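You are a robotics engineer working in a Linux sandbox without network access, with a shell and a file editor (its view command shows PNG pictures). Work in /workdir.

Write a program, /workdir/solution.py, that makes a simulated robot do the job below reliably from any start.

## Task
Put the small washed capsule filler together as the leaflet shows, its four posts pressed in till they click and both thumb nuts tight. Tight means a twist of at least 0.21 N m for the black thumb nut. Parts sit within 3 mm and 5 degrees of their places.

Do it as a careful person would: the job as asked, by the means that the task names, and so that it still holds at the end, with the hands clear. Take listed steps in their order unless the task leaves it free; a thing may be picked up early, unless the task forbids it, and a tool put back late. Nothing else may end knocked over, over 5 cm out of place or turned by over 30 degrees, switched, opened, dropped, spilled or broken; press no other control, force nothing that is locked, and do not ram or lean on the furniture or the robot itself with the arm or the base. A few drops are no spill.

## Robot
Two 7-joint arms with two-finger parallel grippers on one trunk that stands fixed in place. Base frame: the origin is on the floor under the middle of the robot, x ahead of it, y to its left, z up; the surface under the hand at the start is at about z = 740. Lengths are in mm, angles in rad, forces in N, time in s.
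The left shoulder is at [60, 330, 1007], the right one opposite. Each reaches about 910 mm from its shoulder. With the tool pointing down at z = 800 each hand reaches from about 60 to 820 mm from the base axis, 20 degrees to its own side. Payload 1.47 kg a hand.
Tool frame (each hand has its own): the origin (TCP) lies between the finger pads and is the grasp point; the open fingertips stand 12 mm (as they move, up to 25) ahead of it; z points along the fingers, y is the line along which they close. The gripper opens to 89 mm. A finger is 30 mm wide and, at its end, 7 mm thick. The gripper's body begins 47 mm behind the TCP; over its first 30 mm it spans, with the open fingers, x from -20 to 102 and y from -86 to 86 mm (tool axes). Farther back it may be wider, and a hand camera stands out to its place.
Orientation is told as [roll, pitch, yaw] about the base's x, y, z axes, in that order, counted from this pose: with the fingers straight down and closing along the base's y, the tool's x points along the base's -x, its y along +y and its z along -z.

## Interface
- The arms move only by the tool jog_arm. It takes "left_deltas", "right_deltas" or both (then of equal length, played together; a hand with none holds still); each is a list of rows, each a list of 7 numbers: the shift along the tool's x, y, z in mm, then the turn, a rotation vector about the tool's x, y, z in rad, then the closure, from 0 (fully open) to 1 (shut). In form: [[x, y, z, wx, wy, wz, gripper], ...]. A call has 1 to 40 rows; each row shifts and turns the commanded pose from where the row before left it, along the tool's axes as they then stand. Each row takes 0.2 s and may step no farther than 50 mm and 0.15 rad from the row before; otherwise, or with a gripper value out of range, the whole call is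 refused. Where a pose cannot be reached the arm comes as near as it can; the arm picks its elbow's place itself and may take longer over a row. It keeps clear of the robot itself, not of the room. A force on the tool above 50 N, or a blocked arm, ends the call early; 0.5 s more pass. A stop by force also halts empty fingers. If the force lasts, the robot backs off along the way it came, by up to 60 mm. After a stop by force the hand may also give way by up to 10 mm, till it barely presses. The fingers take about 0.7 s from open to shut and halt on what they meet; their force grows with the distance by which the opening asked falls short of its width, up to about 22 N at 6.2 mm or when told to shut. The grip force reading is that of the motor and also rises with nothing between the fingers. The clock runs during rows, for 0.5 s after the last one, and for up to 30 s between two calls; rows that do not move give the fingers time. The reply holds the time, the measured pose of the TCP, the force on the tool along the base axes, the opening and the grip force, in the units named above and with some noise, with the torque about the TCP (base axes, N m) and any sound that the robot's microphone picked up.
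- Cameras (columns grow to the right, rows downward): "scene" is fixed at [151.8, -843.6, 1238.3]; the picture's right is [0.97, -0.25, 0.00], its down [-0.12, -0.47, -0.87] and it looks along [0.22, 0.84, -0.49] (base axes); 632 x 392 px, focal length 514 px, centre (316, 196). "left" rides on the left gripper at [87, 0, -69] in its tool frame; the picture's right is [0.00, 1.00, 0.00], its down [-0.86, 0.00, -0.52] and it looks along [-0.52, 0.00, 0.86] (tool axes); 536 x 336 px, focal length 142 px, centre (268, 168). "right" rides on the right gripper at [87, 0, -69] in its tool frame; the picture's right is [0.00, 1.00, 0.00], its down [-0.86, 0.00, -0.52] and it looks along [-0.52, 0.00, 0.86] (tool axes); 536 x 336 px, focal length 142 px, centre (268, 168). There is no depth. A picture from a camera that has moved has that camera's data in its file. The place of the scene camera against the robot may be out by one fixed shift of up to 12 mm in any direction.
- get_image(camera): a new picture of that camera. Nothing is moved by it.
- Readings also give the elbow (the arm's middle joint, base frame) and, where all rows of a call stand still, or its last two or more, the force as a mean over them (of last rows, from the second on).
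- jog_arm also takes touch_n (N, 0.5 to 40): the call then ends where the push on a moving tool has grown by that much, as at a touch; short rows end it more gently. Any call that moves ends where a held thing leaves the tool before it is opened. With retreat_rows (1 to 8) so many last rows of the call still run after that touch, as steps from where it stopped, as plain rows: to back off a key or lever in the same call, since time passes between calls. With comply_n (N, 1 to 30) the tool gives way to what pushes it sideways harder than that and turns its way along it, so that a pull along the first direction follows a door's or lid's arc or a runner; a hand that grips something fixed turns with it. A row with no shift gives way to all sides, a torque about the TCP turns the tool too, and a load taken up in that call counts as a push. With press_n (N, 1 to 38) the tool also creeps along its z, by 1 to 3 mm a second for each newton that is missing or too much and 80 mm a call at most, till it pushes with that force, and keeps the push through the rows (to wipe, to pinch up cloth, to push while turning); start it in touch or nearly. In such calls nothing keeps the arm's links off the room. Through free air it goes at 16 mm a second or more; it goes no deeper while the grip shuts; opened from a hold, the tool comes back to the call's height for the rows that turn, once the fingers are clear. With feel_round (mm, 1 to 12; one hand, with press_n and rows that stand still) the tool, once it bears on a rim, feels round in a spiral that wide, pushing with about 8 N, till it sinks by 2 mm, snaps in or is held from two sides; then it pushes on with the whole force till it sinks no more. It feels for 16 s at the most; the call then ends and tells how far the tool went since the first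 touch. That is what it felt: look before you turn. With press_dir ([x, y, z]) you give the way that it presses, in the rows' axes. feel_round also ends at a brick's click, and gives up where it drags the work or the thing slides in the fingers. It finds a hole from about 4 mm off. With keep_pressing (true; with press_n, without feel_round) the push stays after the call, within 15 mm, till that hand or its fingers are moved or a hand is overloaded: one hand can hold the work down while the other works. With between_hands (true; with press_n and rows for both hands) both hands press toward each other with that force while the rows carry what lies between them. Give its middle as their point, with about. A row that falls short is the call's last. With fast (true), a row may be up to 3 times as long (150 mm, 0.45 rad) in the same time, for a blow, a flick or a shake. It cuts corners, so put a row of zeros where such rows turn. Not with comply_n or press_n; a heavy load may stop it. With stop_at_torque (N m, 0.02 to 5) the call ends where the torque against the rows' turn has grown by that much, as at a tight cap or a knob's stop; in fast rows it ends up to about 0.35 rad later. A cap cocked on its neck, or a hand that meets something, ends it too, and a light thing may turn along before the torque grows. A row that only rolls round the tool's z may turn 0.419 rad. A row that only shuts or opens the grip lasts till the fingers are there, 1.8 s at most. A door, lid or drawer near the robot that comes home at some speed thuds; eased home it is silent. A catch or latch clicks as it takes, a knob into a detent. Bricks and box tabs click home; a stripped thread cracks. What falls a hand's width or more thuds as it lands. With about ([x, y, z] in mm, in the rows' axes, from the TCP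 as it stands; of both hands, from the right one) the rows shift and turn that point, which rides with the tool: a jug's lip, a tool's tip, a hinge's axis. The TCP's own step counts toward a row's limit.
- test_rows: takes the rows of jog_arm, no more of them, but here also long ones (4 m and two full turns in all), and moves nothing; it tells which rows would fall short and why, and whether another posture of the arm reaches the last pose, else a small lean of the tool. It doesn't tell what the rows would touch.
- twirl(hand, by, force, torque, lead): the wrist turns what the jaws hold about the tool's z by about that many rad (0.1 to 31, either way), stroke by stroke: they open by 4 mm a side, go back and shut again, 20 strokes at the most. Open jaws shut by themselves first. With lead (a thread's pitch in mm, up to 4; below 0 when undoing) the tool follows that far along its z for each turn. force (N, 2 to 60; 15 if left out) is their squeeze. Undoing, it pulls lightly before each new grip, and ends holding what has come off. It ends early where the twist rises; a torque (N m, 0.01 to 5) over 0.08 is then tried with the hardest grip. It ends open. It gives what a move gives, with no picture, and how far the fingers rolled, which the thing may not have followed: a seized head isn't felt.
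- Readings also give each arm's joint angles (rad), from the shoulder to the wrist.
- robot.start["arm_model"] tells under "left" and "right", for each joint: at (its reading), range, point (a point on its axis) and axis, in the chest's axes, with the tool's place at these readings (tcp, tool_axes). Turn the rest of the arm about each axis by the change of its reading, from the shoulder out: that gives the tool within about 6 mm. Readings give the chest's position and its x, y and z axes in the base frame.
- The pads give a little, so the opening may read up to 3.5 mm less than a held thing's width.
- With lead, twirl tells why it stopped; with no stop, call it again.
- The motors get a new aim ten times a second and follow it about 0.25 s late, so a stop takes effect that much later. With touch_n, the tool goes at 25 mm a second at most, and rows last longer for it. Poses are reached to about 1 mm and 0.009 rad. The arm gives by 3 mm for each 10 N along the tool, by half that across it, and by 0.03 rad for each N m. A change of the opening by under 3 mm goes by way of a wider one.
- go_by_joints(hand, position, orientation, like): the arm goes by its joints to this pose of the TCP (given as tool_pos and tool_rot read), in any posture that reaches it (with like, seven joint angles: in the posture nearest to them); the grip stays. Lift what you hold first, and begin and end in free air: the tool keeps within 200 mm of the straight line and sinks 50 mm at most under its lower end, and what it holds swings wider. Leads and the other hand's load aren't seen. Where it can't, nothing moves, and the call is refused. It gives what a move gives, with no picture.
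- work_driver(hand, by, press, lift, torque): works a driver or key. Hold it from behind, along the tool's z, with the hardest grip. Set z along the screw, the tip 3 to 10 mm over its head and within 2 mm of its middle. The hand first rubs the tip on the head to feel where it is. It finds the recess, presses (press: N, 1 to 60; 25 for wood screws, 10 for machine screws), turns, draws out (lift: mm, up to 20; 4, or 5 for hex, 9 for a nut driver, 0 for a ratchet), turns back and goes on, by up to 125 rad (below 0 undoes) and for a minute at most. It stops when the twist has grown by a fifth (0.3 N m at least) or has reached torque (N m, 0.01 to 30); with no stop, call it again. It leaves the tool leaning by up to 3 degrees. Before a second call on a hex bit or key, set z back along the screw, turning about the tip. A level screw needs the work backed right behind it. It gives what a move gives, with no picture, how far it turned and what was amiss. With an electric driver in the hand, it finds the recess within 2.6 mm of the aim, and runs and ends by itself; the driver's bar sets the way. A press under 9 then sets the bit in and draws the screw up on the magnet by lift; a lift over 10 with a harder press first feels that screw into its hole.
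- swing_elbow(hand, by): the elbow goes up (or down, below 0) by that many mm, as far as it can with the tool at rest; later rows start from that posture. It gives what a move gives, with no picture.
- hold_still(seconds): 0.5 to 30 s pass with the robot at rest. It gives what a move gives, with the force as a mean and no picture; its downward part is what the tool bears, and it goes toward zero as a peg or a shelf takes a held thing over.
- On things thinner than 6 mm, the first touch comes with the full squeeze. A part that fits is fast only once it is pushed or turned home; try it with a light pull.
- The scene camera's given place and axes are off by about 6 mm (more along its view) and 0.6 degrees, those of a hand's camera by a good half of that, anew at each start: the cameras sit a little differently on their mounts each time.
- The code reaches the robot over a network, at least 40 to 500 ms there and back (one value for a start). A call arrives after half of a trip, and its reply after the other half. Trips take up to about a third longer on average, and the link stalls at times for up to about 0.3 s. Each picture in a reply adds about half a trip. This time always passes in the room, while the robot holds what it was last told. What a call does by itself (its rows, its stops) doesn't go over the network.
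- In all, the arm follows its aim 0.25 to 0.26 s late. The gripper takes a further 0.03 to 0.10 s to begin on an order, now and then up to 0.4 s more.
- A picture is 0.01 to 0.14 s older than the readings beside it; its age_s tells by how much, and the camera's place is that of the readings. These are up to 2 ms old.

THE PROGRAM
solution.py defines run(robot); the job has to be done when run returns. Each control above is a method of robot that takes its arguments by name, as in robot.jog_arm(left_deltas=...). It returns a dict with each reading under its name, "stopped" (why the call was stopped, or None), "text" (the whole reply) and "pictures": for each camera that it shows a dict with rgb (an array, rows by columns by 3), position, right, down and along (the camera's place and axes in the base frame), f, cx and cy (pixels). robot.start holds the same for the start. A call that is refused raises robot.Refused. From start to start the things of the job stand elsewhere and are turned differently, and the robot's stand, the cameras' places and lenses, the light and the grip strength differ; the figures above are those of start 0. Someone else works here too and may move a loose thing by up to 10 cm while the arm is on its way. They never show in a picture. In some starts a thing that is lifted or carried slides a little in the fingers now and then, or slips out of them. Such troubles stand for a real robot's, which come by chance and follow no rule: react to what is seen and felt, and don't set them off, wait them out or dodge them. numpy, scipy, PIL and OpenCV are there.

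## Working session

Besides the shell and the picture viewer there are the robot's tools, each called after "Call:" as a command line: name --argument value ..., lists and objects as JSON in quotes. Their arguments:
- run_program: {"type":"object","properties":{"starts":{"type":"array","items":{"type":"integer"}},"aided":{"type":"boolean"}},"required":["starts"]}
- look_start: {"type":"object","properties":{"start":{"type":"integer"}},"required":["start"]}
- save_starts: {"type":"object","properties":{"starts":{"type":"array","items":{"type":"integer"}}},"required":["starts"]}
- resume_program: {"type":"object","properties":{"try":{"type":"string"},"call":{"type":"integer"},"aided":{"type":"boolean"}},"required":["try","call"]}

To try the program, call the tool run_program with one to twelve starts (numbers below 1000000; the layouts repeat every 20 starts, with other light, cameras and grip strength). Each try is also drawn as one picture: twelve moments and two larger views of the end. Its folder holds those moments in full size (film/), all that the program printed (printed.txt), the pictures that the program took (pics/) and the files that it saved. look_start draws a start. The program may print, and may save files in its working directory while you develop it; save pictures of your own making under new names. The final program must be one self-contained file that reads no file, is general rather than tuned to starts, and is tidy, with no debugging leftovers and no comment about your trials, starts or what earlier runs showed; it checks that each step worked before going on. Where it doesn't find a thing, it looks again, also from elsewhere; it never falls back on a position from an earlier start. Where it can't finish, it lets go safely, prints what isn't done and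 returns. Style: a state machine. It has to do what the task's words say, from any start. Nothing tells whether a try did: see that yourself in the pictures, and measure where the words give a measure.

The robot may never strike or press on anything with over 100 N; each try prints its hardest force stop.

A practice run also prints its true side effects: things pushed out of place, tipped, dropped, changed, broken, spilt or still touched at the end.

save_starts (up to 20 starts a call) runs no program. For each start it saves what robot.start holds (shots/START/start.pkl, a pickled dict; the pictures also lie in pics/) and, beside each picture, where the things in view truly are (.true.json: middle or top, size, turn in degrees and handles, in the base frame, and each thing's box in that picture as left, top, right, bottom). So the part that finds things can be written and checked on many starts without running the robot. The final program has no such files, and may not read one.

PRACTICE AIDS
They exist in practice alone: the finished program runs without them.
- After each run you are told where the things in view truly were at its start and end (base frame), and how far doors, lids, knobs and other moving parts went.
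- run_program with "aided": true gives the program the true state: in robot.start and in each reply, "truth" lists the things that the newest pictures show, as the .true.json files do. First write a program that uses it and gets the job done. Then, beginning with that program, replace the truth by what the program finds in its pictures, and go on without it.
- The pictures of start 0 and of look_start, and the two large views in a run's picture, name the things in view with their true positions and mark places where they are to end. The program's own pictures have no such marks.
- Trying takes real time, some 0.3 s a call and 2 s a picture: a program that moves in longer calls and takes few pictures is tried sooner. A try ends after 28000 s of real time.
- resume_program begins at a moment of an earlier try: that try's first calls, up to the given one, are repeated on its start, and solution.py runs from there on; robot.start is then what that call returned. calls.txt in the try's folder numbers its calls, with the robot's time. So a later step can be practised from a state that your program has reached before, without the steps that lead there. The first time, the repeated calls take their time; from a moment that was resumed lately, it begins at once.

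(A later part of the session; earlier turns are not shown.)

```bash
cd /workdir && cat src/f_bench.py src/c_parts.py
```

```text
# ---------------------------------------------------------------- what is known of the bench

@dataclass(eq=False)
class Thing:
    """A thing at its pose.  Merit tells how well the pictures bore that pose out; fumbles counts failed grasps."""
    shape: Shape
    pose: np.ndarray
    merit: float = 0.0
    racked: bool = False
    fumbles: int = 0

    @property
    def middle(self):
        return placed(self.pose, self.shape.middle)

    @property
    def prisms(self):
        return self.shape.at(self.pose)

    @property
    def is_clear(self):
        return self.merit > 1.3 * self.shape.faint

    def is_about_at(self, other):
        points = self.shape.bulk
        return other.shape is self.shape and norm(placed(self.pose, points) - placed(other.pose, points)).max() < 4


def merit_of(thing):
    return thing.merit


# How far a pose may be off, in x, y, z and in the turns about them.
RACK_PLAY = np.array([1.5, 1.5, 0.7, 0.004, 0.004, 0.02])
LEVEL = np.array([3, 3, 0.7, 0.004, 0.004, 0.2])
LEANING = np.array([4, 4, 4, 0.2, 0.2, 0.08])
TOPPLED = np.array([4, 4, 4, 0.5, 0.5, 0.3])


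def appraised(shape, pose, views, others):
    return Thing(shape, pose, sum(evidence(shape, pose, views, others)))


def examine(shape, pose, views, others, spread, axes=np.eye(4)):
    """The thing as the views show it, near this pose."""
    views = sorted(views, key=lambda view: norm(view.eye - pose[:3, 3]))[:5]
    rough = max((appraised(shape, trial, views, others)
                 for trial in (pose, home_in(shape, pose, views, others, spread, axes))), key=merit_of)
    for _ in range(2 if shape.repeats else 0):
        # Glare spoils a plate's colour, so mainly its edges decide between poses a row of holes apart.
        trials = [rough.pose] + [rough.pose @ step for step in shape.repeats]
        best = max(trials, key=lambda trial: np.dot(evidence(shape, trial, views, others), (1, 0.3)))
        rough = appraised(shape, best, views, others)
    if shape is SPRING and tilt(rough.pose) > 0.3:
        return rough
    pose = sharpen(shape, rough.pose, views, others, np.minimum(spread, (2, 2, 2, 0.1, 0.1, 0.1)), axes)
    fine = appraised(shape, pose, views, others)
    return fine if fine.merit > rough.merit - 0.05 else rough


def tipping(shape, pose):
    """The rotation vector that brings a pose into the shape's nearest attitude of rest."""
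    ups = turned(pose, [(rest @ symmetry)[2, :3] for rest in shape.rests for symmetry in shape.symmetries()])
    up = ups[np.argmax(ups[:, 2])]
    return np.arccos(min(up[2], 1)) * unit(np.cross(up, UP))


def squared_up(thing):
    """A round thing's pose, spun about its axis so that its x is horizontal-ahead or, when it lies, uppermost.

    A washer's rim has eight flats that do not show in the pictures: after each fumble they are guessed anew."""
    if thing.shape.turns <= 2:
        return thing.pose
    wanted = (UP if 0.3 < tilt(thing.pose) < PI - 0.3 else np.array([1.0, 0, 0])) @ thing.pose[:3, :3]
    return thing.pose @ about_z(np.arctan2(wanted[1], wanted[0]) + 0.3 * thing.fumbles * (thing.shape is WASHER))


class Room:
    """What a hand has to keep clear of: as solids, and as a skyline that is widened all round."""
    CELL, HALF = 4.0, 700.0

    def __init__(self, things, table):
        self.solids = Solids([item for thing in things for item in thing.prisms] + [(TABLE, table)])
        self.corner = table[:2, 3] - self.HALF
        points = np.vstack([placed(thing.pose, thing.shape.skin) for thing in things])
        tops = np.full((int(2 * self.HALF / self.CELL),) * 2, table[2, 3] + BOARD_TOP + SPRING.height, np.float32)
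        np.maximum.at(tops, self.cells(points), points[:, 2])
        self.tops = cv2.dilate(tops, cv2.getStructuringElement(cv2.MORPH_ELLIPSE, (9, 9)))

    def cells(self, points):
        cells = np.clip((points[..., :2] - self.corner) / self.CELL, 0, 2 * self.HALF / self.CELL - 1).astype(int)
        return cells[..., 0], cells[..., 1]

    def overlap(self, points):
        """How far each point lies under the skyline."""
        return self.tops[self.cells(points)] - points[..., 2]

    def over(self, pose, cloud, margin):
        """The pose, raised if need be so that these points of it are this far over the skyline."""
        return raised(pose, max(0, self.overlap(placed(pose, cloud)).max() + margin))

    def clearance(self, points):
        """The least gap between the points and the solids; heights are known better, and count fourfold."""
        return self.solids.gaps(points[self.overlap(points) > -8], steep=4).min(initial=8.0)


class Bench:
    """The table with the drying board, the leaflet and all parts whose places are known."""

    def __init__(self, board_pose):
        self.board = Thing(BOARD, board_pose)
        self.leaflet = Thing(LEAFLET, board_pose @ PROPPED)
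        self.parts = [Thing(shape, board_pose @ pose) for shape, pose in RACKED]

    @property
    def board_top(self):
        return self.board.pose[2, 3] + BOARD_TOP

    @property
    def ground(self):
        return [self.board.pose[2, 3], self.board_top]

    def prisms(self, *without):
        things = [thing for thing in [self.board, self.leaflet] + self.parts if thing not in without]
        return [item for thing in things for item in thing.prisms] + [(TABLE, self.board.pose)]

    def room(self, *without):
        things = [thing for thing in [self.board, self.leaflet] + self.parts if thing not in without]
        return Room(things, self.board.pose)

    def floors(self, centre, half):
        """The heights of the broad level surfaces around a spot."""
        axes = [np.linspace(middle - reach, middle + reach, 25) for middle, reach in zip(centre, half)]
        spots = np.stack(np.meshgrid(*axes, [0]), -1).reshape(-1, 3)
        levels, counts = np.unique(np.round(Solids(self.prisms(self.leaflet)).heights(spots)), return_counts=True)
        floors = []
        for level in levels[np.argsort(-counts)][:np.sum(counts >= 6)]:
            if all(abs(level - floor) > 3 for floor in floors):
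                floors.append(level)
        return floors

    def of_shape(self, shape):
        return [part for part in self.parts if part.shape is shape]

    def take_stock(self, views):
        """Fits the board and the leaflet, and notes which parts are in their racks."""
        pose = home_in(KIT, self.board.pose, views, [], (5, 5, 0.01, 0.001, 0.001, 0.02))
        pose = sharpen(KIT, pose, views, [], RACK_PLAY * (1, 1, 0.02, 0.1, 0.1, 1))
        self.board.pose = level_at(pose, self.board.pose[2, 3])
        self.parts = [Thing(shape, self.board.pose @ pose, racked=True) for shape, pose in RACKED]
        others = self.prisms(self.leaflet)
        pose = home_in(LEAFLET, self.leaflet.pose, views, others, (30, 35, 0.5, 0.003, 0.003, 0.14), crowd=1200)
        self.leaflet.pose = sharpen(LEAFLET, pose, views, others, np.array((5, 5, 0.5, 0.003, 0.01, 0.03)))
        for part in list(self.parts):
            if not self.in_its_rack(part, views):
                self.parts.remove(part)

    def in_its_rack(self, part, views):
        seen = examine(part.shape, part.pose, views, self.prisms(part), RACK_PLAY)
        part.merit = seen.merit
        return seen.merit > 0.8 * part.shape.faint and norm(seen.middle - part.middle) < 3

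    def rested(self, shape, pose):
        """The pose tipped into the nearest attitude of rest, and set on the highest thing that is under its middle."""
        pose = nudged(pose, shape, np.append(np.zeros(3), tipping(shape, pose)), np.eye(4))
        middle, lowest = placed(pose, shape.middle), placed(pose, shape.skin)[:, 2].min()
        floors = Solids(self.prisms(self.leaflet)).near(middle, shape.size + 30).heights(placed(pose, shape.bulk))
        floors = floors[floors < middle[2] + 2]
        return raised(pose, floors.max() - lowest) if len(floors) else pose

    def unsunk(self, thing):
        """The thing, raised out of what bears it if its fit has put it a little too low."""
        points = placed(thing.pose, thing.shape.skin)
        depths = Solids(self.prisms(self.leaflet)).near(thing.middle, thing.shape.size).heights(points) - points[:, 2]
        return replace(thing, pose=raised(thing.pose, depths[depths < 2.5].max(initial=0)))

    def confirm(self, part, views):
        """Fits a part afresh to close views, in whichever way it lies; strikes it off if they do not show it.

        Bright steel and the thin card hardly show in their racks: there the fingers have to tell."""
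        if part.racked and (self.in_its_rack(part, views) or part.shape.faint <= 0.5):
            return True
        self.parts.remove(part)
        part.racked = False
        seen = self.closely(part, views) if views else None
        if seen is None or seen.merit < part.shape.faint:
            return False
        part.pose, part.merit = seen.pose, seen.merit
        self.parts.append(part)
        return True

    def closely(self, part, views):
        """How a part lies that is about at its pose: at rest, unless it fits clearly better leaning on something."""
        shape, others = part.shape, self.prisms()

        def fit(pose, spread):
            return examine(shape, pose, views, others, spread)

        @functools.lru_cache(maxsize=None)
        def score(thing):
            return thing.merit + shape.crisp * snugness(shape, thing.pose, views, others)

        fits = [fit(part.pose, LEVEL if shape.size < 30 else LEANING)]
        if shape not in PLATES:
            floors = self.floors(part.middle, (shape.size, shape.size))
            fits += self.search(shape, views, part.middle, (shape.size + 12,) * 2, floors, 1)
        likeliest = max(fits, key=score)
        level = fit(self.rested(shape, likeliest.pose), LEVEL)
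        if level.merit < 1.1 or shape.crisp:
            fits.append(fit(likeliest.pose, TOPPLED))
        if shape.size < 20 and shape.crisp and max(score(seen) - seen.merit for seen in fits) < 0.5 * shape.crisp:
            fits += [fit(shift(*likeliest.middle) @ about_z(yaw) @ about_y(lean) @ shift(*-shape.middle), TOPPLED / 2)
                     for lean in (0.5, 1.1) for yaw in np.arange(6) * PI / 3]
        ahead = [seen for seen in map(self.unsunk, fits)
                 if score(seen) > score(level) + (shape.vague if self.could_lie(seen) else 0.3 + 0.1 * shape.crisp)]
        best = max([level] + ahead, key=score)
        if shape is POST and tilt(best.pose) > 0.5:
            # Only the edges at its ends tell which way round a fallen post lies.
            both = [best, fit(best.pose @ shift(0, 0, shape.height) @ FLIP, LEVEL)]
            best = max(both, key=lambda seen: score(seen) - evidence(shape, seen.pose, views, others)[1])
        return replace(best, merit=(best.merit + score(best) - 0.3 * shape.crisp) / 2)

    def is_borne(self, thing):
        """Whether the thing's middle is over what it touches, and it is either at rest or leans on something."""
        outside = placed(thing.pose, thing.shape.skin)
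        gaps = Solids(self.prisms()).near(thing.middle, thing.shape.size + 5).gaps(outside).min(0, initial=9)
        ways = about_z(PI / 6 * np.arange(12))[:, :3, 0]
        over = ((outside[gaps < 3] - thing.middle) @ ways.T).max(0, initial=-9).min() > -4
        leans = np.any((gaps < 2.5) & (outside[:, 2] - outside[:, 2].min() > gaps + 1))
        return over and (leans or norm(tipping(thing.shape, thing.pose)) < 0.06)

    def could_lie(self, thing):
        """Whether the thing is borne by the table or what is on it, and nothing else is in its place or on top of it."""
        shape, middle = thing.shape, thing.middle
        near = Solids(self.prisms()).near(middle, shape.size + 5)
        buried = near.heights([middle])[0] > placed(thing.pose, shape.skin)[:, 2].max() + 4
        within = near.gaps(placed(thing.pose, shape.bulk)).min(0, initial=0) < -1
        sunk = within.mean() > (0.12 if shape.size > 30 else 0.06)
        taken = any(norm(part.middle - middle) < 0.6 * min(shape.size, part.shape.size) + 3
                    for part in self.parts if part.shape.size < 2 * shape.size)
        fallen = placed(inv(self.board.pose), middle)[0] < TABLE_EDGE
        return not (buried or sunk or taken or fallen) and self.is_borne(thing)

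    def search(self, shape, views, centre, half, floors, count, dismissed=(), enough=np.inf):
        """Up to so many things that look like the shape and are not known yet, the likeliest first.

        The less usual attitudes are not tried once enough things have shown clearly."""
        found, others = [], self.prisms()
        for rest in shape.rests:
            poses = (pose for pose in likely_poses(shape, rest, views, centre, half, floors)
                     if self.could_lie(Thing(shape, pose)))
            for pose in itertools.islice(poses, 2 * count + 2):
                level = examine(shape, pose, views, others, LEVEL)
                found.append(level)
                if shape.size > 30 and level.merit > 0.4 * shape.faint:
                    found.append(self.unsunk(examine(shape, level.pose, views, others, LEANING)))
            found = self.distinct(found, dismissed)
            if sum(thing.is_clear for thing in found) >= enough:
                break
        return found[:count]

    def distinct(self, things, dismissed):
        """The likeliest of these things at each spot, where it could lie and has not been dismissed."""
        kept = []
        for thing in sorted(things, key=merit_of, reverse=True):
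            fresh = all(norm(thing.middle - other.middle) > thing.shape.size for other in kept) \
                and all(norm(thing.middle - spot) > 5 for spot in dismissed)
            if fresh and self.could_lie(thing):
                kept.append(thing)
        return kept


# ---------------------------------------------------------------- the parts

FLIP = about_x(PI)
ON_ITS_SIDE = about_y(PI / 2)


@dataclass(eq=False)
class Shape:
    """A kind of thing.  Its frame lies in the middle of its underside, with y along its longer side.

    turns:   how many turns about its z leave it the same.
    rests:   the attitudes in which it can lie on a flat surface.
    spacing: the distance between the points that stand for its edges.
    faint:   the merit under which the pictures are taken not to show it.
    crisp:   how much the exact fit of its edges counts, beside the merit, in telling how it lies.
    vague:   by how much these must rise for it to be taken to lean.
    repeats: shifts after which it looks much the same.
    covers:  those of its prisms that are of another colour.
    """
    name: str
    colour: str
    prisms: list
    holes: list = field(default_factory=list)
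    studs: list = field(default_factory=list)
    turns: int = 2
    reversible: bool = False
    rests: tuple = (np.eye(4),)
    spacing: float = 7.0
    faint: float = 0.6
    crisp: float = 2.0
    vague: float = 0.08
    repeats: tuple = ()
    covers: list = field(default_factory=list)

    def __post_init__(self):
        blended = [stud.low for stud in self.studs if stud.flare]
        rims = [prism.outline(z, self.spacing) for prism in self.prisms + self.holes for z in (prism.low, prism.high)
                if z not in blended]
        rims += [prism.outline(prism.high, self.spacing) for prism in self.studs]
        self.rims, self.rim_ways = (np.vstack(column) for column in zip(*rims))
        self.height = max(prism.high for prism in self.prisms + self.studs)
        self.middle = np.array([0, 0, self.height / 2])
        self.size = norm(self.rims - self.middle).max()
        self.skin = skin(self.prisms + self.studs, max(4, self.size / 15))
        self.skin = self.material_among(self.skin)
        cloud = np.random.default_rng(0).uniform(self.skin.min(0), self.skin.max(0), (2000, 3))
        self.bulk = self.material_among(cloud)[:60]
        cloud = np.random.default_rng(0).uniform(self.skin.min(0) - 7, self.skin.max(0) + 7, (2000, 3))
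        away = Solids(self.at(np.eye(4))).gaps(cloud).min(0)
        self.halo = cloud[(away > 3.5) & (away < 7)][:150]

    def material_among(self, points):
        inside = Solids(self.at(np.eye(4))).gaps(points).min(0) < 0.01
        hollow = Solids((hole, np.eye(4)) for hole in self.holes).gaps(points).min(0, initial=1) < 0.01
        return points[inside & ~hollow]

    def at(self, pose):
        return [(prism, pose) for prism in self.prisms + self.studs]

    def contour(self, eye):
        """All edges that might show to an eye at this place in the shape's frame."""
        flanked = self.prisms + [prism for prism in self.studs if prism.flare]
        lines = [(self.rims, self.rim_ways)] + [prism.flanks(eye, 0.6 * self.spacing) for prism in flanked]
        return tuple(np.vstack(column) for column in zip(*lines))

    def surround(self, eye):
        """Points that such an eye sees just beside the shape."""
        grown = Solids(self.at(np.eye(4))).first_hits(eye, self.halo, shrink=-2.5)
        return self.halo[np.isinf(grown)]

    def symmetries(self):
        turns = [about_z(2 * PI * k / self.turns) for k in range(self.turns)]
        flipped = [turn @ shift(0, 0, self.height) @ FLIP for turn in turns]
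        return turns + flipped if self.reversible else turns


POST_SPOTS = [(x, y) for y in (-70, 70) for x in (18, -18)]
STUD_SPOTS = [(0, -112), (0, 112)]
CAPSULE_SPOTS = [(13 * i, 13 * (j - 3.5)) for i in (-1, 0, 1) for j in range(8)]
# A plate's holes repeat, so it looks much the same when shifted by their pitch.
HOLE_PITCHES = tuple(shift(13 * i, 13 * j, 0) for i, j in [(-1, 0), (1, 0), (0, -1), (0, 1), (0, -2), (0, 2)])
BASE_TOP = 17.7
STUD_TOP = 70.0
TENON = 11.5
THREAD_PITCH = 1.25


def bores(spots, radius, high):
    return [cylinder(x, y, radius, 0, high) for x, y in spots]


def plate(name, colour, half_length, thickness, holes, **more):
    return Shape(name, colour, [Prism(0, 0, 29, half_length, 0, thickness, 6)],
                 holes + bores(POST_SPOTS, 5.3, thickness), repeats=HOLE_PITCHES, **more)


@functools.lru_cache(maxsize=None)
def stacked(layers):
    """The base as one shape with these plates, each given with the height of its underside."""
    def lifted(kind, some=((BASE, 0),) + layers):
        return [replace(prism, low=prism.low + z, high=prism.high + z) for shape, z in some
                for prism in getattr(shape, kind)]

    covers = lifted("prisms", [(shape, z) for shape, z in layers if shape.colour != BASE.colour])
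    return Shape("filler", BASE.colour, lifted("prisms"), lifted("holes"), turns=1, repeats=HOLE_PITCHES, covers=covers)


ROUND = dict(turns=24, rests=(np.eye(4), ON_ITS_SIDE))
BASE = Shape("base", "green",
             [Prism(-9, 0, 49, 130, 0, BASE_TOP, 6), Prism(-47, 0, 6, 40, BASE_TOP, 27.5)]
             + [cylinder(x, y, 3.75, BASE_TOP, STUD_TOP) for x, y in STUD_SPOTS],
             bores(POST_SPOTS, 4.1, BASE_TOP) + [Prism(-47, 0, 2.4, 36.1, BASE_TOP, 27.5)], turns=1)
POST = Shape("post", "steel", [cylinder(0, 0, 4, 0, TENON), cylinder(0, 0, 5, TENON, 79)],
             studs=[replace(cylinder(0, 0, 2.2, 79, 87), flare=2.8)], spacing=2.7, faint=0.35, vague=0.12, **ROUND)
EJECTOR = plate("ejector plate", "black", 82, 5, [], studs=[cylinder(x, y, 2.5, 5, 17) for x, y in CAPSULE_SPOTS])
SPRING = Shape("spring", "coil", [cylinder(0, 0, 7.5, 0, 20)], bores([(0, 0)], 5.7, 20), reversible=True,
               faint=0.75, crisp=0, vague=0.2, **ROUND)
LONG_PLATE = plate("long plate", "green", 126, 12, bores(CAPSULE_SPOTS, 3.9, 12) + bores(STUD_SPOTS, 4.3, 12))
WASHER = Shape("washer", "steel", [cylinder(0, 0, 8, 0, 1.6)], bores([(0, 0)], 4.2, 1.6), turns=8, faint=0.5,
               vague=0.12)
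NUT = Shape("thumb nut", "black", [cylinder(0, 0, 13.45, 5, 16), cylinder(0, 0, 7, 0, 5)], bores([(0, 0)], 4, 16),
            turns=24, rests=(np.eye(4), ON_ITS_SIDE, about_y(0.66), FLIP), faint=0.8)
MIDDLE_PLATE = plate("middle plate", "orange", 82, 8, bores(CAPSULE_SPOTS, 4.05, 8))
CAPPING_PLATE = plate("capping plate", "green", 82, 10, bores(CAPSULE_SPOTS, 4.05, 10))
GUARD_FRAME = plate("guard frame", "cream", 82, 12, [Prism(0, 0, 21.7, 55.6, 0, 12)])
CARD = Shape("scraper card", "none", [Prism(0, 0, 1.2, 35, 0, 42), Prism(0, 0, 4, 35, 42, 53.5)], spacing=5,
             rests=(np.eye(4), about_y(PI / 2 - 0.067)), faint=0.25)
TAMPER = Shape("tamper", "blue", [Prism(0, 0, 20, 54, 8, 13, 3), Prism(0, 0, 6, 29, 13, 36, 2)],
               studs=[Prism(0, 0, 15.5, 48, 0, 8)], spacing=5,
               rests=(np.eye(4), about_y(1.06), ON_ITS_SIDE, about_y(2.12)))

PLATES = (EJECTOR, LONG_PLATE, MIDDLE_PLATE, CAPPING_PLATE, GUARD_FRAME)

BOARD_TOP = 12.0
BOARD = Shape("board", "none",
              [Prism(0, 0, 160, 315, 0, BOARD_TOP), Prism(-40, -225, 15, 76, BOARD_TOP, 34),
               Prism(140, 0, 10, 30, BOARD_TOP, 23)]
              + [Prism(x, y + side * 30, 28, 4, BOARD_TOP, 24) for side in (-1, 1)
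                 for x, y in [(-115, -225), (-110, 225), (-8, 225), (95, 225)]],
              studs=[cylinder(12, y, 4.5, BOARD_TOP, 21) for y in (-165, -205, -245, -285)]
              + [cylinder(62, y, radius, BOARD_TOP, top) for y in (-165, -205) for radius, top in ((5, 20), (3.5, 24))]
              + [cylinder(62, y, 3, BOARD_TOP, 18) for y in (-243, -289)],
              turns=1, spacing=12)
LEAFLET = Shape("leaflet", "cream", [Prism(1, 0, 1, 210, 0, 297)], turns=1, spacing=20)
TABLE = Prism(0, 0, 3000, 3000, -60, 0)
TABLE_EDGE = -203.0

# Where the board's racks keep the parts, and where the leaflet is propped up behind it: where to look first.
RACKED = [(BASE, shift(60, 0, 12)), (LONG_PLATE, shift(-100, 0, 24)), (MIDDLE_PLATE, shift(-110, 225, 24)),
          (CAPPING_PLATE, shift(-8, 225, 24)), (EJECTOR, shift(95, 225, 24)), (GUARD_FRAME, shift(-115, -225, 24)),
          (TAMPER, shift(125, -225, 12)), (CARD, shift(140, 0, 12))] \
    + [(POST, shift(-40, y, 12)) for y in (-165, -205, -245, -285)] \
    + [(WASHER, shift(62, y, 20)) for y in (-165, -205)]
KIT = Shape("kit", "green", [replace(shape.prisms[0], x=shape.prisms[0].x + pose[0, 3], y=pose[1, 3], low=pose[2, 3],
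                                     high=pose[2, 3] + shape.prisms[0].high) for shape, pose in RACKED[:4]], turns=1)
PROPPED = shift(225, 10, 6) @ about_y(PI / 6)
```

```bash
cd /workdir && cat src/g_arm.py dev_tail.py
```

```text
# ---------------------------------------------------------------- the arms

class Mishap(Exception):
    """Something went otherwise than planned; the job goes on from a fresh look."""


class Dropped(Mishap):
    """The held part has left the fingers."""


SLIDE = 12.0


class Arm:
    """One arm with its gripper and its camera.  A held part is its load, posed in the tool's frame."""

    def __init__(self, robot, name):
        self.robot, self.name = robot, name
        self.side = 1 if name == "left" else -1
        self.shoulder = np.array([60.0, 330.0 * self.side, 1007.0])
        self.home = pointing_down((330, 480 * self.side, 1020), 0.9 * self.side)
        self.closure = 0.0
        self.load, self.clicked, self.tangled = None, False, False
        self.note(robot.start)
        self.mount = inv(self.pose) @ camera_pose(robot.start["pictures"][name])

    def note(self, reply):
        turn = Rotation.from_euler("xyz", reply[f"{self.name}_tool_rot"]).as_rotvec()
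        self.pose = frame(reply[f"{self.name}_tool_pos"], turn) @ DOWN
        self.width = reply[f"{self.name}_grip_width"]
        self.roll = reply[f"{self.name}_joint angles"][6]
        self.stopped = reply["stopped"] or ""
        self.clicked |= "snap" in str(reply.get("heard"))

    @property
    def load_pose(self):
        return self.pose @ self.load.pose

    # -- what the arm can reach

    def outward(self, pose):
        """The horizontal way from the shoulder to the wrist."""
        return (pose[:3, 3] - 230 * pose[:3, 2] - self.shoulder)[:2]

    def bearing(self, pose):
        return np.arctan2(*self.outward(pose)[::-1])

    def winding(self, pose):
        """About how far the last joint stands from its lower stop at a pose."""
        return (self.side * (heading(pose @ DOWN) - self.bearing(pose)) + 0.2) % (2 * PI) - 0.2

    def strain(self, pose):
        """Zero for a pose well within reach, up to about 1 at its limits, infinite beyond them."""
        reach, winding = norm(self.outward(pose)), self.winding(pose)
        if not (215 < reach < 716 and 0.1 < winding < 5.8):
            return np.inf
        return ramp(reach, 650, 716) + ramp(reach, 280, 215) + 0.5 * ramp(abs(winding - 2.95), 2.5, 2.85)

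    def route(self, waypoints, step, turn_step=0.14):
        """Poses in straight lines through the waypoints, turning the way round that the wrist allows."""
        poses = [self.pose]
        winding = self.roll + PI + wrap(self.winding(self.pose) - self.roll - PI)
        for end in waypoints:
            start = poses[-1]
            yaws = [heading(pose @ DOWN) for pose in (start, end)]
            leans = [turn_of(about_z(-yaw) @ pose @ DOWN) for yaw, pose in zip(yaws, (start, end))]
            turn = wrap(yaws[1] - yaws[0])
            winding += self.side * (turn - wrap(self.bearing(end) - self.bearing(start)))
            laps = int(winding < -0.4) - int(winding > 6.3) if abs(turn) > 0.2 else 0
            turn, winding = turn + self.side * 2 * PI * laps, winding + 2 * PI * laps
            count = int(np.ceil(max(distance(start, end) / step, (abs(turn) + norm(leans[1] - leans[0])) / turn_step)))
            for share in np.arange(1, count + 1) / max(count, 1):
                at = start[:3, 3] + share * (end[:3, 3] - start[:3, 3])
                lean = leans[0] + share * (leans[1] - leans[0])
                poses.append(frame(at, (yaws[0] + share * turn) * UP) @ frame(turn=lean) @ DOWN)
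        return np.array(poses)

    def rows(self, poses):
        steps = inv(poses[:-1]) @ poses[1:]
        return [[*map(float, step[:3, 3]), *map(float, turn_of(step)), self.closure] for step in steps]

    def reaches(self, *waypoints):
        try:
            reply = self.robot.test_rows(**{f"{self.name}_deltas": self.rows(self.route(waypoints, 200, 0.7))})
        except self.robot.Refused:
            return False
        return "every row is in reach" in reply

    # -- moving

    def jog(self, rows, **guards):
        """Plays rows, and tells whether they ran to their end."""
        for first in range(0, len(rows), 40):
            self.note(self.robot.jog_arm(**{f"{self.name}_deltas": rows[first:first + 40]}, **guards))
            if self.load and self.width < 3:
                raise Dropped(f"the {self.load.shape.name} left the fingers")
            if self.stopped:
                return False
        return True

    def move(self, *waypoints, step=40):
        if not self.jog(self.rows(self.route(waypoints, step))):
            why = self.stopped
            self.wait()
            raise Mishap(f"the {self.name} arm was {why}")

    def probe(self, target, touch, step=2):
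        """Moves slowly toward a pose, and tells whether it touched something on the way."""
        return not self.jog(self.rows(self.route([target], step)), touch_n=touch)

    def wait(self, rows=3, **guards):
        return self.jog([[0, 0, 0, 0, 0, 0, self.closure]] * rows, **guards)

    def press_down(self, force, rows=5, **guards):
        self.wait(rows, press_n=force, press_dir=[float(value) for value in -self.pose[2, :3]], **guards)

    def settle(self, target, point=(0, 0, 0), within=0.5):
        """Nudges the tool until this point of it stands where it would at the target pose."""
        for gain in (1, 0.9, 0.7, 0.7, 0.6, 0.6):
            error, turn = placed(target, point) - placed(self.pose, point), turn_of(inv(self.pose) @ target)
            if norm(error * (1, 1, 0.5)) <= within and norm(turn) < 0.012:
                return
            swung = self.pose @ shift(*point) @ frame(turn=gain * turn * (norm(turn) > 0.006)) @ inv(shift(*point))
            self.move(shift(*gain * error) @ swung, step=5)
        if norm(placed(target, point) - placed(self.pose, point)) > 3:
            self.tangled = True
            raise Mishap(f"the {self.name} arm does not get to its pose")

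    def travel(self, target, room, opening=None):
        """Goes up as far as the skyline asks, across, and down to the target."""
        if opening is not None:
            self.closure = closure_for(opening)
        poses = self.route([target], 12, 0.1)
        lacking = room.overlap(placed(poses, self.cloud())).max(1) + 12
        if (lacking < 0).all():
            return self.move(target)
        cruise = (poses[:, 2, 3] + lacking).max()
        start, end = (raised(pose, max(0, cruise - pose[2, 3])) for pose in (self.pose, target))
        if end[2, 3] - target[2, 3] > 5 and distance(start, end) > 60:
            self.move(start, end)
            return self.move(end, target, step=15)
        return self.move(start, end, target, step=40 if distance(start, end) > 60 else 15)

    def unwind(self):
        """From free air to its home, in the posture that leaves the joints the most room: the elbow straight up."""
        self.tangled = False
        like = [-self.side * self.bearing(self.home), -0.6, 0, 2.4, 0, 1.3, self.winding(self.home) - PI]
        self.note(self.robot.go_by_joints(hand=self.name, position=self.home[:3, 3].tolist(),
                                          orientation=[0, 0, float(heading(self.home @ DOWN))],
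                                          like=[float(angle) for angle in like]))

    def cloud(self):
        """Points all over the gripper, in the tool's frame: on the way to the opening asked for, or with its load as
        far down as that may have slid."""
        if self.load:
            slid = placed(shift(0, 0, SLIDE) @ self.load.pose, self.load.shape.skin)
            return np.vstack([gripper_skin(round(self.width))[::2], slid])
        widths = np.linspace(self.width, OPEN * (1 - self.closure), 3)
        return np.vstack([gripper_skin(width)[::2] for width in set(np.round(widths))])

    # -- turning a nut

    def roll_by(self, angle, lead=0.0, **guards):
        """Rolls about the fingers, following a thread of this pitch; tells whether nothing stopped it."""
        count = int(np.ceil(abs(angle) / 0.82))
        rolling = [[0, 0, 0, 0, 0, float(angle / count / 2), self.closure]] * count if count else []
        sinking = [[0, 0, float(lead * angle / (2 * PI)), 0, 0, 0, self.closure]] if lead else []
        return self.jog(rolling + sinking + rolling, **guards)

    def spin(self, angle, opening):
        """Runs the nut between the fingers down by this angle, stroke by stroke; tells how far that sinks it."""
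        axis, done = self.pose[:3, 3].copy(), 0.0
        while done < angle - 0.3:
            self.roll_by(self.side * self.roll - 2.5)
            sunk = axis - THREAD_PITCH * done / (2 * PI) * UP
            self.settle(pointing_down(sunk, heading(self.pose @ DOWN)), (0, 0, 20), within=0.6)
            self.shut()
            before = self.roll
            free = self.roll_by(min(5.0, angle - done), THREAD_PITCH, stop_at_torque=0.12)
            done += abs(self.roll - before)
            self.open_to(opening)
            if not free:
                break
        return THREAD_PITCH * done / (2 * PI)

    def tighten(self, torque):
        """Turns the nut between the fingers until it resists with this torque; tells how far that was."""
        rolled = 0.0
        for _ in range(3):
            reply = self.robot.twirl(hand=self.name, by=12, torque=torque, lead=THREAD_PITCH)
            self.note(reply)
            self.closure = closure_for(self.width)
            rolled += float(reply.get("fingers rolled") or 0)
            if "torque asked for" in self.stopped:
                return rolled
        raise Mishap("a thumb nut does not get tight")

    # -- the fingers and the camera

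    def open_to(self, width):
        self.load, self.closure = None, closure_for(width)
        self.wait(2)

    def shut(self):
        self.closure = 1.0
        self.wait(2)

    def ease_onto(self, width):
        """Closes lightly and in two steps on a thin thing, which would flip if the fingers shut on it at once."""
        for asked in (width + 2.4, width - 1.6):
            self.closure = closure_for(asked)
            self.wait(2)

    def view(self, picture):
        blinds = [(prism, self.pose) for prism in finger_prisms(self.width) + PALM]
        return View(picture, self.pose @ self.mount, blinds + (self.load.shape.at(self.load_pose) if self.load else []))

    def look(self):
        return self.view(self.robot.get_image(camera=self.name)["pictures"][self.name])

    def viewpoint(self, eye, attitude, room):
        """The tool's pose in this attitude with the camera at this place, or as much higher as the skyline asks."""
        return room.over(moved_to(attitude, eye - turned(attitude, self.mount[:3, 3])), self.cloud(), 16)


def closure_for(width):
    return float(np.clip(1 - width / OPEN, 0, 1))




# ================================================================ development only
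import pickle as _pk, os as _os, time as _tm, json as _js, io as _io, traceback as _tb, re as _re
np.set_printoptions(suppress=True, linewidth=220, precision=2)
_SH = {s.name: s for s in list(globals().values()) if isinstance(s, Shape)}
_LOG = [None]; _N = [0]; _T = [0.0]; _TRUTH = {}
import ctypes as _ct, threading as _th
_libc = _ct.CDLL('libc.so.6')
def _mem(f, k): return int(_re.findall(k + r':\s+(\d+)', open(f).read())[0]) // 1024
def _watch():
    while True:
        _tm.sleep(0.3 + _os.getpid() % 7 / 20)
def _log(*a):
    if _LOG[0]: print(f'[{_N[0]} {_T[0]:.0f}s]', *a, file=_LOG[0], flush=True)
_look = Arm.look
def _look2(s):
    v = _look(s); path = f'{_os.getcwd()}/view_{_N[0]}.pkl'; v.path = path
    with open(path, 'wb') as o: _pk.dump(dict(image=cv2.imencode('.png', np.round(v.image * 16).astype(np.uint16))[1], focal=v.focal, centre=v.centre, pose=v.pose, blinds=[(tuple(vars(p).values()), q) for p, q in v.blinds]), o)
    return v
def _oldview(path):
    d = _pk.load(open(path, 'rb')); v = View(dict(rgb=np.zeros((336, 536, 3)), f=d['focal'], cx=0, cy=0), d['pose'], [(Prism(*p), q) for p, q in d['blinds']])
    v.image, v.centre, v.path = cv2.imdecode(d['image'], -1).astype(np.float32) / 16, d['centre'], path; return v
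Arm.look = _look2
class _P(_pk.Pickler):
    def persistent_id(s, o):
        if isinstance(o, Shape): return ('shape', o.name)
        if isinstance(o, _Rec): return ('robot', '')
        if isinstance(o, View): return ('view', o.path)
        if isinstance(o, type) and o.__module__ == __name__: return ('class', o.__name__)
        return None
class _U(_pk.Unpickler):
    def persistent_load(s, i): return _SH[i[1]] if i[0] == 'shape' else globals()[i[1]] if i[0] == 'class' else _oldview(i[1]) if i[0] == 'view' else s.robot
class _Rec:
    def __init__(s, robot):
        s.r = robot; s.Refused = robot.Refused; s.start = robot.start; s.f = open('rec.pkl', 'wb'); s.keep('start', {}, robot.start)
    def keep(s, name, k, r):
        r = dict(r); r['pictures'] = {c: {**p, 'rgb': cv2.imencode('.png', p['rgb'])[1]} for c, p in (r.get('pictures') or {}).items()}; r.pop('text', None)
        _pk.dump((name, k, r), s.f); s.f.flush()
    def __getattr__(s, name):
        def call(**k):
            _N[0] += 1
            r = getattr(s.r, name)(**k); s.keep(name, k, r); _T[0] = r.get('time', _T[0]) or _T[0]
            if name == 'get_image':
                t = r.get('truth'); _TRUTH['t'] = t['things'] if isinstance(t, dict) else t; _TRUTH.setdefault('all', []).append(_TRUTH['t'])
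            elif name == 'test_rows':
                if 'every row is in reach' not in r: _log('   test', r.get('text', '')[:160].replace('\n', ' '))
            else:
                h = k.get('hand') or ('left' if 'left_deltas' in k else 'right'); rows = np.array(k.get(h + '_deltas', [[0] * 7]))
                ex = {a: b for a, b in k.items() if not a.endswith('deltas') and a != 'press_dir'}
                xt = {a: str(b)[:90] for a, b in r.items() if b and not a.startswith(('left', 'right', 'chest', 'text', 'pictures', 'time', 'arm_model', 'truth', 'stopped in', 'stops so'))}
                _log('   ', name[:3], h[0], len(rows), ex or '', np.array(r[h + '_tool_pos']), np.array(r[h + '_tool_rot']), 'F', np.array(r[h + '_force']), 'M', r[h + '_moment'][2], 'w', r[h + '_grip_width'], xt or '')
            return r
        return call
_NAME = {SPRING:'coil spring',NUT:'black thumb nut',TAMPER:'small blue tamper',GUARD_FRAME:'small guard frame',EJECTOR:'ejector plate',POST:'guide post',WASHER:'steel washer',CARD:'white scraper card',MIDDLE_PLATE:'small middle plate',CAPPING_PLATE:'small capping plate',LONG_PLATE:'long hole plate'}
def _err(t):
    c = [x for x in _TRUTH.get('t') or [] if x['name'] == _NAME.get(t.shape)]
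    if not c: return ''
    x = min(c, key=lambda x: norm(t.middle - x['centre'])); return f"err{t.middle - x['centre']} true tilt {x['tilt']}" if norm(t.middle - x['centre']) < 25 else ''
def _say(t): return f'{t.shape.name} m{t.merit:.2f} {t.middle} yaw{np.degrees(heading(t.pose)):.1f} tilt{np.degrees(tilt(t.pose)):.1f} {_err(t)}'
def _wrap(cls, name, after):
    f = getattr(cls, name)
    def g(s, *a, **k):
        b = after(s, a, None, None); r = f(s, *a, **k); after(s, a, r, b if b is not None else 0); return r
    setattr(cls, name, g)
def _state(name):
    f = getattr(Job, name)
    def g(s):
        if name in ('choose', 'tighten', 'search', 'pick', 'carry') and _LOG[0]:
            with open(f'job_{_N[0]}.pkl', 'wb') as o: _P(o).dump((s, name))
        try: return f(s)
        except Mishap as m: _log('MISHAP', m); raise
    setattr(Job, name, g)
for _s in State:
    if _s is not State.END: _state(_s.name.lower())
_wrap(Bench, 'take_stock', lambda s, a, r, b: b is None or _log('  stock', s.board.pose[:3, 3], 'leaflet', s.leaflet.pose[:3, 3], round(heading(s.leaflet.pose), 2), ' '.join(f'{p.shape.name[:3]}{p.merit:.2f}' for p in s.parts)))
_wrap(Bench, 'search', lambda s, a, r, b: b is None or [_log('  cand', _say(t)) for t in r])
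_wrap(Bench, 'confirm', lambda s, a, r, b: b is None or _log('  confirm', r, _say(a[0])))
_wrap(Job, 'make_plan', lambda s, a, r, b: b is None or (s.plan is None and not _log('  plan NONE')) or _log('  plan', s.plan.arm.name, 'direct' if s.direct else 'VIA', 'hold', HOLDS[s.part.shape].index(s.plan.hold), 'open', s.plan.opening, s.plan.release, 'wind', np.array([s.plan.arm.winding(p) for p in (s.plan.grasp, s.plan.goal @ s.plan.hold.grip)]), 'goal', s.plan.goal[:3, 3]))
_wrap(Job, 'refit_base', lambda s, a, r, b: s.base.pose if b is None else _log('  base', s.base.pose[:3, 3], round(np.degrees(heading(s.base.pose)), 2), 'moved', round(distance(b, s.base.pose), 1), f'm{_M[0].merit:.2f}'))
_wrap(Job, 'refit_load', lambda s, a, r, b: s.arm.load.pose if b is None else _log('  load shift', placed(s.arm.load.pose, s.arm.load.shape.middle) - placed(b, s.arm.load.shape.middle), np.degrees(turn_of(s.arm.load.pose @ inv(b))), _say(_M[0]), '| before', _err(Thing(s.arm.load.shape, s.arm.pose @ b))))
_wrap(Job, 'look_at_place', lambda s, a, r, b: b is None or _log('  seen', r is not None, _say(_M[0]), 'off', _M[0].middle - a[0].part.middle))
_M = [None]; _examine = examine
def examine(*a, **k):
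    _M[0] = _examine(*a, **k); return _M[0]
_D = dict(rows=None, left=0)
def _droptest(job, names, seed):
    """drop each named part n times, recover it, put it back"""
    rng = np.random.default_rng(seed); res = []
    jog, seat, choose, pick, give_up = Arm.jog, Job.seat, Job.choose, Job.pick, Job.give_up
    def slip(arm, rows):
        shape, c = arm.load.shape, arm.closure; wide = closure_for(min(arm.width + 12, 88)); _D['rows'] = None; _D['left'] -= 1
        jog(arm, rows[:-2] + [r[:6] + [wide] for r in rows[-2:]] + [[0, 0, 0, 0, 0, 0, wide]] * 2)
        _log('DROP', shape.name, arm.load_pose[:3, 3]); job.setbacks = 0; res.append(shape.name[:4] + ':'); arm.closure = 1.0; arm.wait(3); raise Mishap('not dropped')
    def jog2(arm, rows, **g):
        if arm.load and _D['rows'] is not None and not g and job.direct:
            if _D['rows'] < len(rows): slip(arm, rows[:_D['rows'] + 2])
            _D['rows'] -= len(rows)
        return jog(arm, rows, **g)
    def pick2(s):
        _D['rows'] = int(rng.integers(2, 15)) if _D['left'] else None
        r = pick(s)
        if s.direct and res and res[-1][-1] == ':': res[-1] += f'ok{s.setbacks}'; _log('RECOVERED', s.part.shape.name)
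        if not _D['left'] and s.direct: Job.set_down(s); return nxt(s)
        return r
    def seat2(s): _D['rows'] = None; s.arm.move(shift(*rng.uniform(-25, 25, 2), 35) @ s.arm.pose); slip(s.arm, [])
    def nxt(s):
        if not names: s.steps = []; print(' '.join(res)); return State.WITHDRAW
        name, _D['left'] = names.pop(0); s.steps = [[next(p for st in leaflet_steps() for p in st if p.shape.name.startswith(name))]]
        s.setbacks = s.misses = 0; s.lost_at = s.doubted = None; s.shunned, s.dismissed, s.nuts_tight = [], [], True; _log('NEXT', name); return State.CHOOSE
    def choose2(s): return nxt(s) if not s.nuts_tight else choose(s)
    def give2(s):
        _log('GAVE UP'); res.append('FAIL'); _D['rows'] = None
        if s.arm.load: Job.set_down(s)
        return nxt(s)
    Arm.jog, Job.seat, Job.choose, Job.pick, Job.give_up = jog2, seat2, choose2, pick2, give2
def _inject(job, p, seed):
    """the whole job without tightening; each part is dropped once with chance p; a place that fails is skipped"""
    rng = np.random.default_rng(seed); done = set(); job.nuts_tight = True
    jog, seat, pick, give_up = Arm.jog, Job.seat, Job.pick, Job.give_up
    def slip(arm, rows):
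        shape = arm.load.shape; wide = closure_for(min(arm.width + 12, 88)); _D['rows'] = None
        jog(arm, rows[:-2] + [r[:6] + [wide] for r in rows[-2:]] + [[0, 0, 0, 0, 0, 0, wide]] * 2)
        _log('DROP', shape.name, arm.load_pose[:3, 3]); arm.closure = 1.0; arm.wait(3); raise Mishap('not dropped')
    def jog2(arm, rows, **g):
        if arm.load and _D['rows'] is not None and not g and job.direct:
            if _D['rows'] < len(rows): slip(arm, rows[:_D['rows'] + 2])
            _D['rows'] -= len(rows)
        return jog(arm, rows, **g)
    def pick2(s):
        if s.place not in done and s.direct:
            done.add(s.place); _D['rows'] = int(rng.integers(2, 15)) if rng.random() < p * (1.6 if s.place.shape in (WASHER, CARD, TAMPER) else 1) else None
        return pick(s)
    def seat2(s):
        if _D['rows'] is None: return seat(s)
        s.arm.move(shift(*rng.uniform(-20, 20, 2), 20) @ s.arm.pose) if _D.update(rows=None) is None else 0; slip(s.arm, [])
    def give2(s):
        print('GAVE UP ' + s.place.shape.name); _D['rows'] = None
        if s.arm.load: Job.set_down(s)
        s.steps = [[q for q in st if q is not s.place] for st in s.steps]; s.setbacks = s.misses = 0; s.lost_at = s.doubted = None; s.shunned, s.dismissed = [], []
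        _D['left'] += 1
        return State.CHOOSE if _D['left'] < 3 else State.WITHDRAW
    Arm.jog, Job.seat, Job.pick, Job.give_up = jog2, seat2, pick2, give2
def _truths(s, a, r, b):
    if b is None: return 0
    c = {(tuple(x['centre']), x['yaw'], x['tilt']) for t in _TRUTH.get('all', [])[-len(r):] for x in t or [] if x['name'] == _NAME.get(s.place.shape)}
    _log('  truth', *sorted(c))
_wrap(Job, 'look_again', _truths)
def run(robot):
    _LOG[0] = open('log.txt', 'w'); rec = _Rec(robot); job = None; state = State.FIND_BOARD
    if robot.start['time'] > 0:
        path = open('/workdir/resume.txt').read().strip(); u = _U(open(path, 'rb')); u.robot = rec; job, name = u.load(); state = State[name.upper()]
        _N[0] = int(_re.findall(r'job_(\d+)', path)[0])
        for p, q in zip(job.places, [q for st in leaflet_steps() for q in st]): p.pose, p.entry, p.drop, p.touch, p.slack = q.pose, q.entry, q.drop, q.touch, q.slack
        rec.start = {**robot.start, "pictures": {h: dict(position=[0,0,0], right=[1,0,0], down=[0,1,0], along=[0,0,1]) for h in HANDS}}
        rec.start.update({k: v for k, v in _pk.load(open("/workdir/shots/0/start.pkl", "rb")).items() if k not in rec.start})
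        for a, b in vars(Job(rec)).items(): vars(job).setdefault(a, b)
        for arm in job.arms:
            for a, b in vars(Arm(rec, arm.name)).items(): vars(arm).setdefault(a, b)
        if job.plan: job.plan.hold = min(HOLDS[job.place.shape], key=lambda h: np.abs(h.grip - job.plan.hold.grip).sum())
    _th.Thread(target=_watch, daemon=True).start()
    import builtins; out = []
    globals()['print'] = lambda *a, **k: builtins.print(*a, **k) if 'file' in k else (out.append(a[0]), _log('>>', *a))
    job = job or Job(rec); K = int(_re.findall(r'start(\d+)', _os.getcwd())[0]); cfg = _js.load(open('/workdir/dev.json'))
    if str(K) in cfg: _droptest(job, cfg[str(K)], K)
    if 2000 <= K < 3000: _inject(job, cfg['p'], K)
    try: job.run(state)
    except Exception: _log(_tb.format_exc()); out.append(_tb.format_exc()[-300:])
    builtins.print(f'{sum("in place" in o for o in out)} placed, {_T[0]:.0f}s;', '; '.join(o for o in out if 'in place' not in o)[-330:])
```

```bash
cd /workdir && cat a_.py && echo ------- && cat t6.py | head -40 && cat S && cat ed.py
```

```text
from rec import *
from t6 import offline
import time
core.Arm.tangled=False
def show(J):
    t=time.time(); p=J.make_plan()
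    if p is None: print('  NONE',round(time.time()-t,1)); return
    print('  ',J.direct,p.arm.name,HOLDS[J.part.shape].index(p.hold),'cost',round(p.hold.cost,1),p.opening,p.release,'goal',p.goal[:3,3],p.goal[:3,2],'toolz',p.ends[:,:3,2].round(2).tolist(),round(time.time()-t,1)); return p
R=Run('018_start19'); J=offline(R.job(120)); c=np.array([573,-365,752.]); B=J.bench
vs=[R.view(n,J) for n in R.images() if n<130]
vs=sorted([v for v in vs if v.frames(v.project(c),20)],key=lambda v:norm(v.eye-c))[:4]
for q in J.bench.of_shape(NUT): J.bench.parts.remove(q)
J.part=part=Thing(NUT,shift(573,-365,740)); J.bench.parts.append(part); J.place=leaflet_steps()[5][0]; J.shunned=[]
J.bench.parts.append(Thing(LONG_PLATE,J.base.pose@shift(0,0,DECK-12)))
for q,pl in zip(B.of_shape(POST),leaflet_steps()[0]): q.pose=J.base.pose@pl.pose
t=time.time(); print(J.bench.confirm(part,vs),part.merit,part.middle,part.pose[:3,2],np.degrees(tilt(part.pose)),time.time()-t)
p=show(J)
if p and not J.direct: part.pose=p.goal; show(J)
# other attitudes on a free spot
for sh,k in ((NUT,5),(TAMPER,10),(CARD,9),(SPRING,2),(POST,0)):
    for q in B.of_shape(sh): B.parts.remove(q)
    J.place=leaflet_steps()[k][0]
    if sh is TAMPER:
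        for st in leaflet_steps()[6:9]: B.parts.append(Thing(st[0].shape,J.base.pose@st[0].pose))
    if sh is SPRING: B.parts=[q for q in B.parts if q.shape not in PLATES]
    for rest in sh.rests[1:]:
        for yaw in (0,2,4):
            J.part=part=Thing(sh,shift(420,-420,740)@about_z(yaw)@at_rest(sh,rest)); B.parts.append(part); print(sh.name,round(np.degrees(tilt(rest))),yaw)
            p=show(J)
            if p and not J.direct: part.pose=p.goal; show(J)
            B.parts.remove(part)
-------
from rec import *
import time
class Rb:
    Refused=Exception
    def test_rows(s,**k): return {'every row is in reach':1}
def offline(J):
    for a in J.arms: a.robot=Rb()
    J.use=lambda arm:arm
    return J
if __name__=='__main__':
  R=Run('015_start4'); J=offline(R.job(261))
  J.place=[p for p in J.steps[2] if not p.part][0]
  for part in J.loose(SPRING):
    J.part=part; t=time.time(); J.make_plan(); p=J.plan
    print(part.middle,J.direct,p.arm.name,HOLDS[SPRING].index(p.hold),p.opening,p.release,p.goal[:3,3],p.goal[:3,2],p.grasp[:3,3],round(time.time()-t,1))
    if not J.direct:
        J.bench.parts.remove(part); part.pose=p.goal; J.bench.parts.append(part); t=time.time(); J.make_plan(); p=J.plan
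        print('  then',J.direct,p.arm.name,HOLDS[SPRING].index(p.hold),p.opening,p.release,p.goal[:3,3],p.ends[:,:3,2],p.ends[:,:3,0],round(time.time()-t,1))
#!/bin/sh
# S run from to : compact story
./L $1 ${2:-0} ${3:-99999} ' jog \| test \| go_ \| twi ' | sed 's/^\[\([0-9]*\) [0-9]*s\]/\1/; s/ wind \[[^]]*\]//; s/ goal \[.*//; s/ | before.*//; s/\(\.[0-9]\)[0-9]\([] ]\)/\1\2/g' | grep -v "CHOOSE\|RECOVER \|MISHAP\|CARRY\|base \[\|APPROACH\|PICK\|SEARCH\|SEAT\|CHECK\|stock\|PUSH_HOME${4:+\\|$4}" | awk '/ cand /{if($1==p&&++n>=1)next; if($1!=p)n=0; p=$1} {print}' | cut -c1-${W:-125}
def sub(path, old, new):
    path='/workdir/'+path; s=open(path).read(); assert s.count(old)==1, (path, s.count(old), old); open(path,'w').write(s.replace(old,new))
def between(path, a, b, new):
    path='/workdir/'+path; s=open(path).read(); assert s.count(a)==1, (path, s.count(a), a); i=s.index(a); j=s.index(b,i) if b else len(s); open(path,'w').write(s[:i]+new+s[j:])
```

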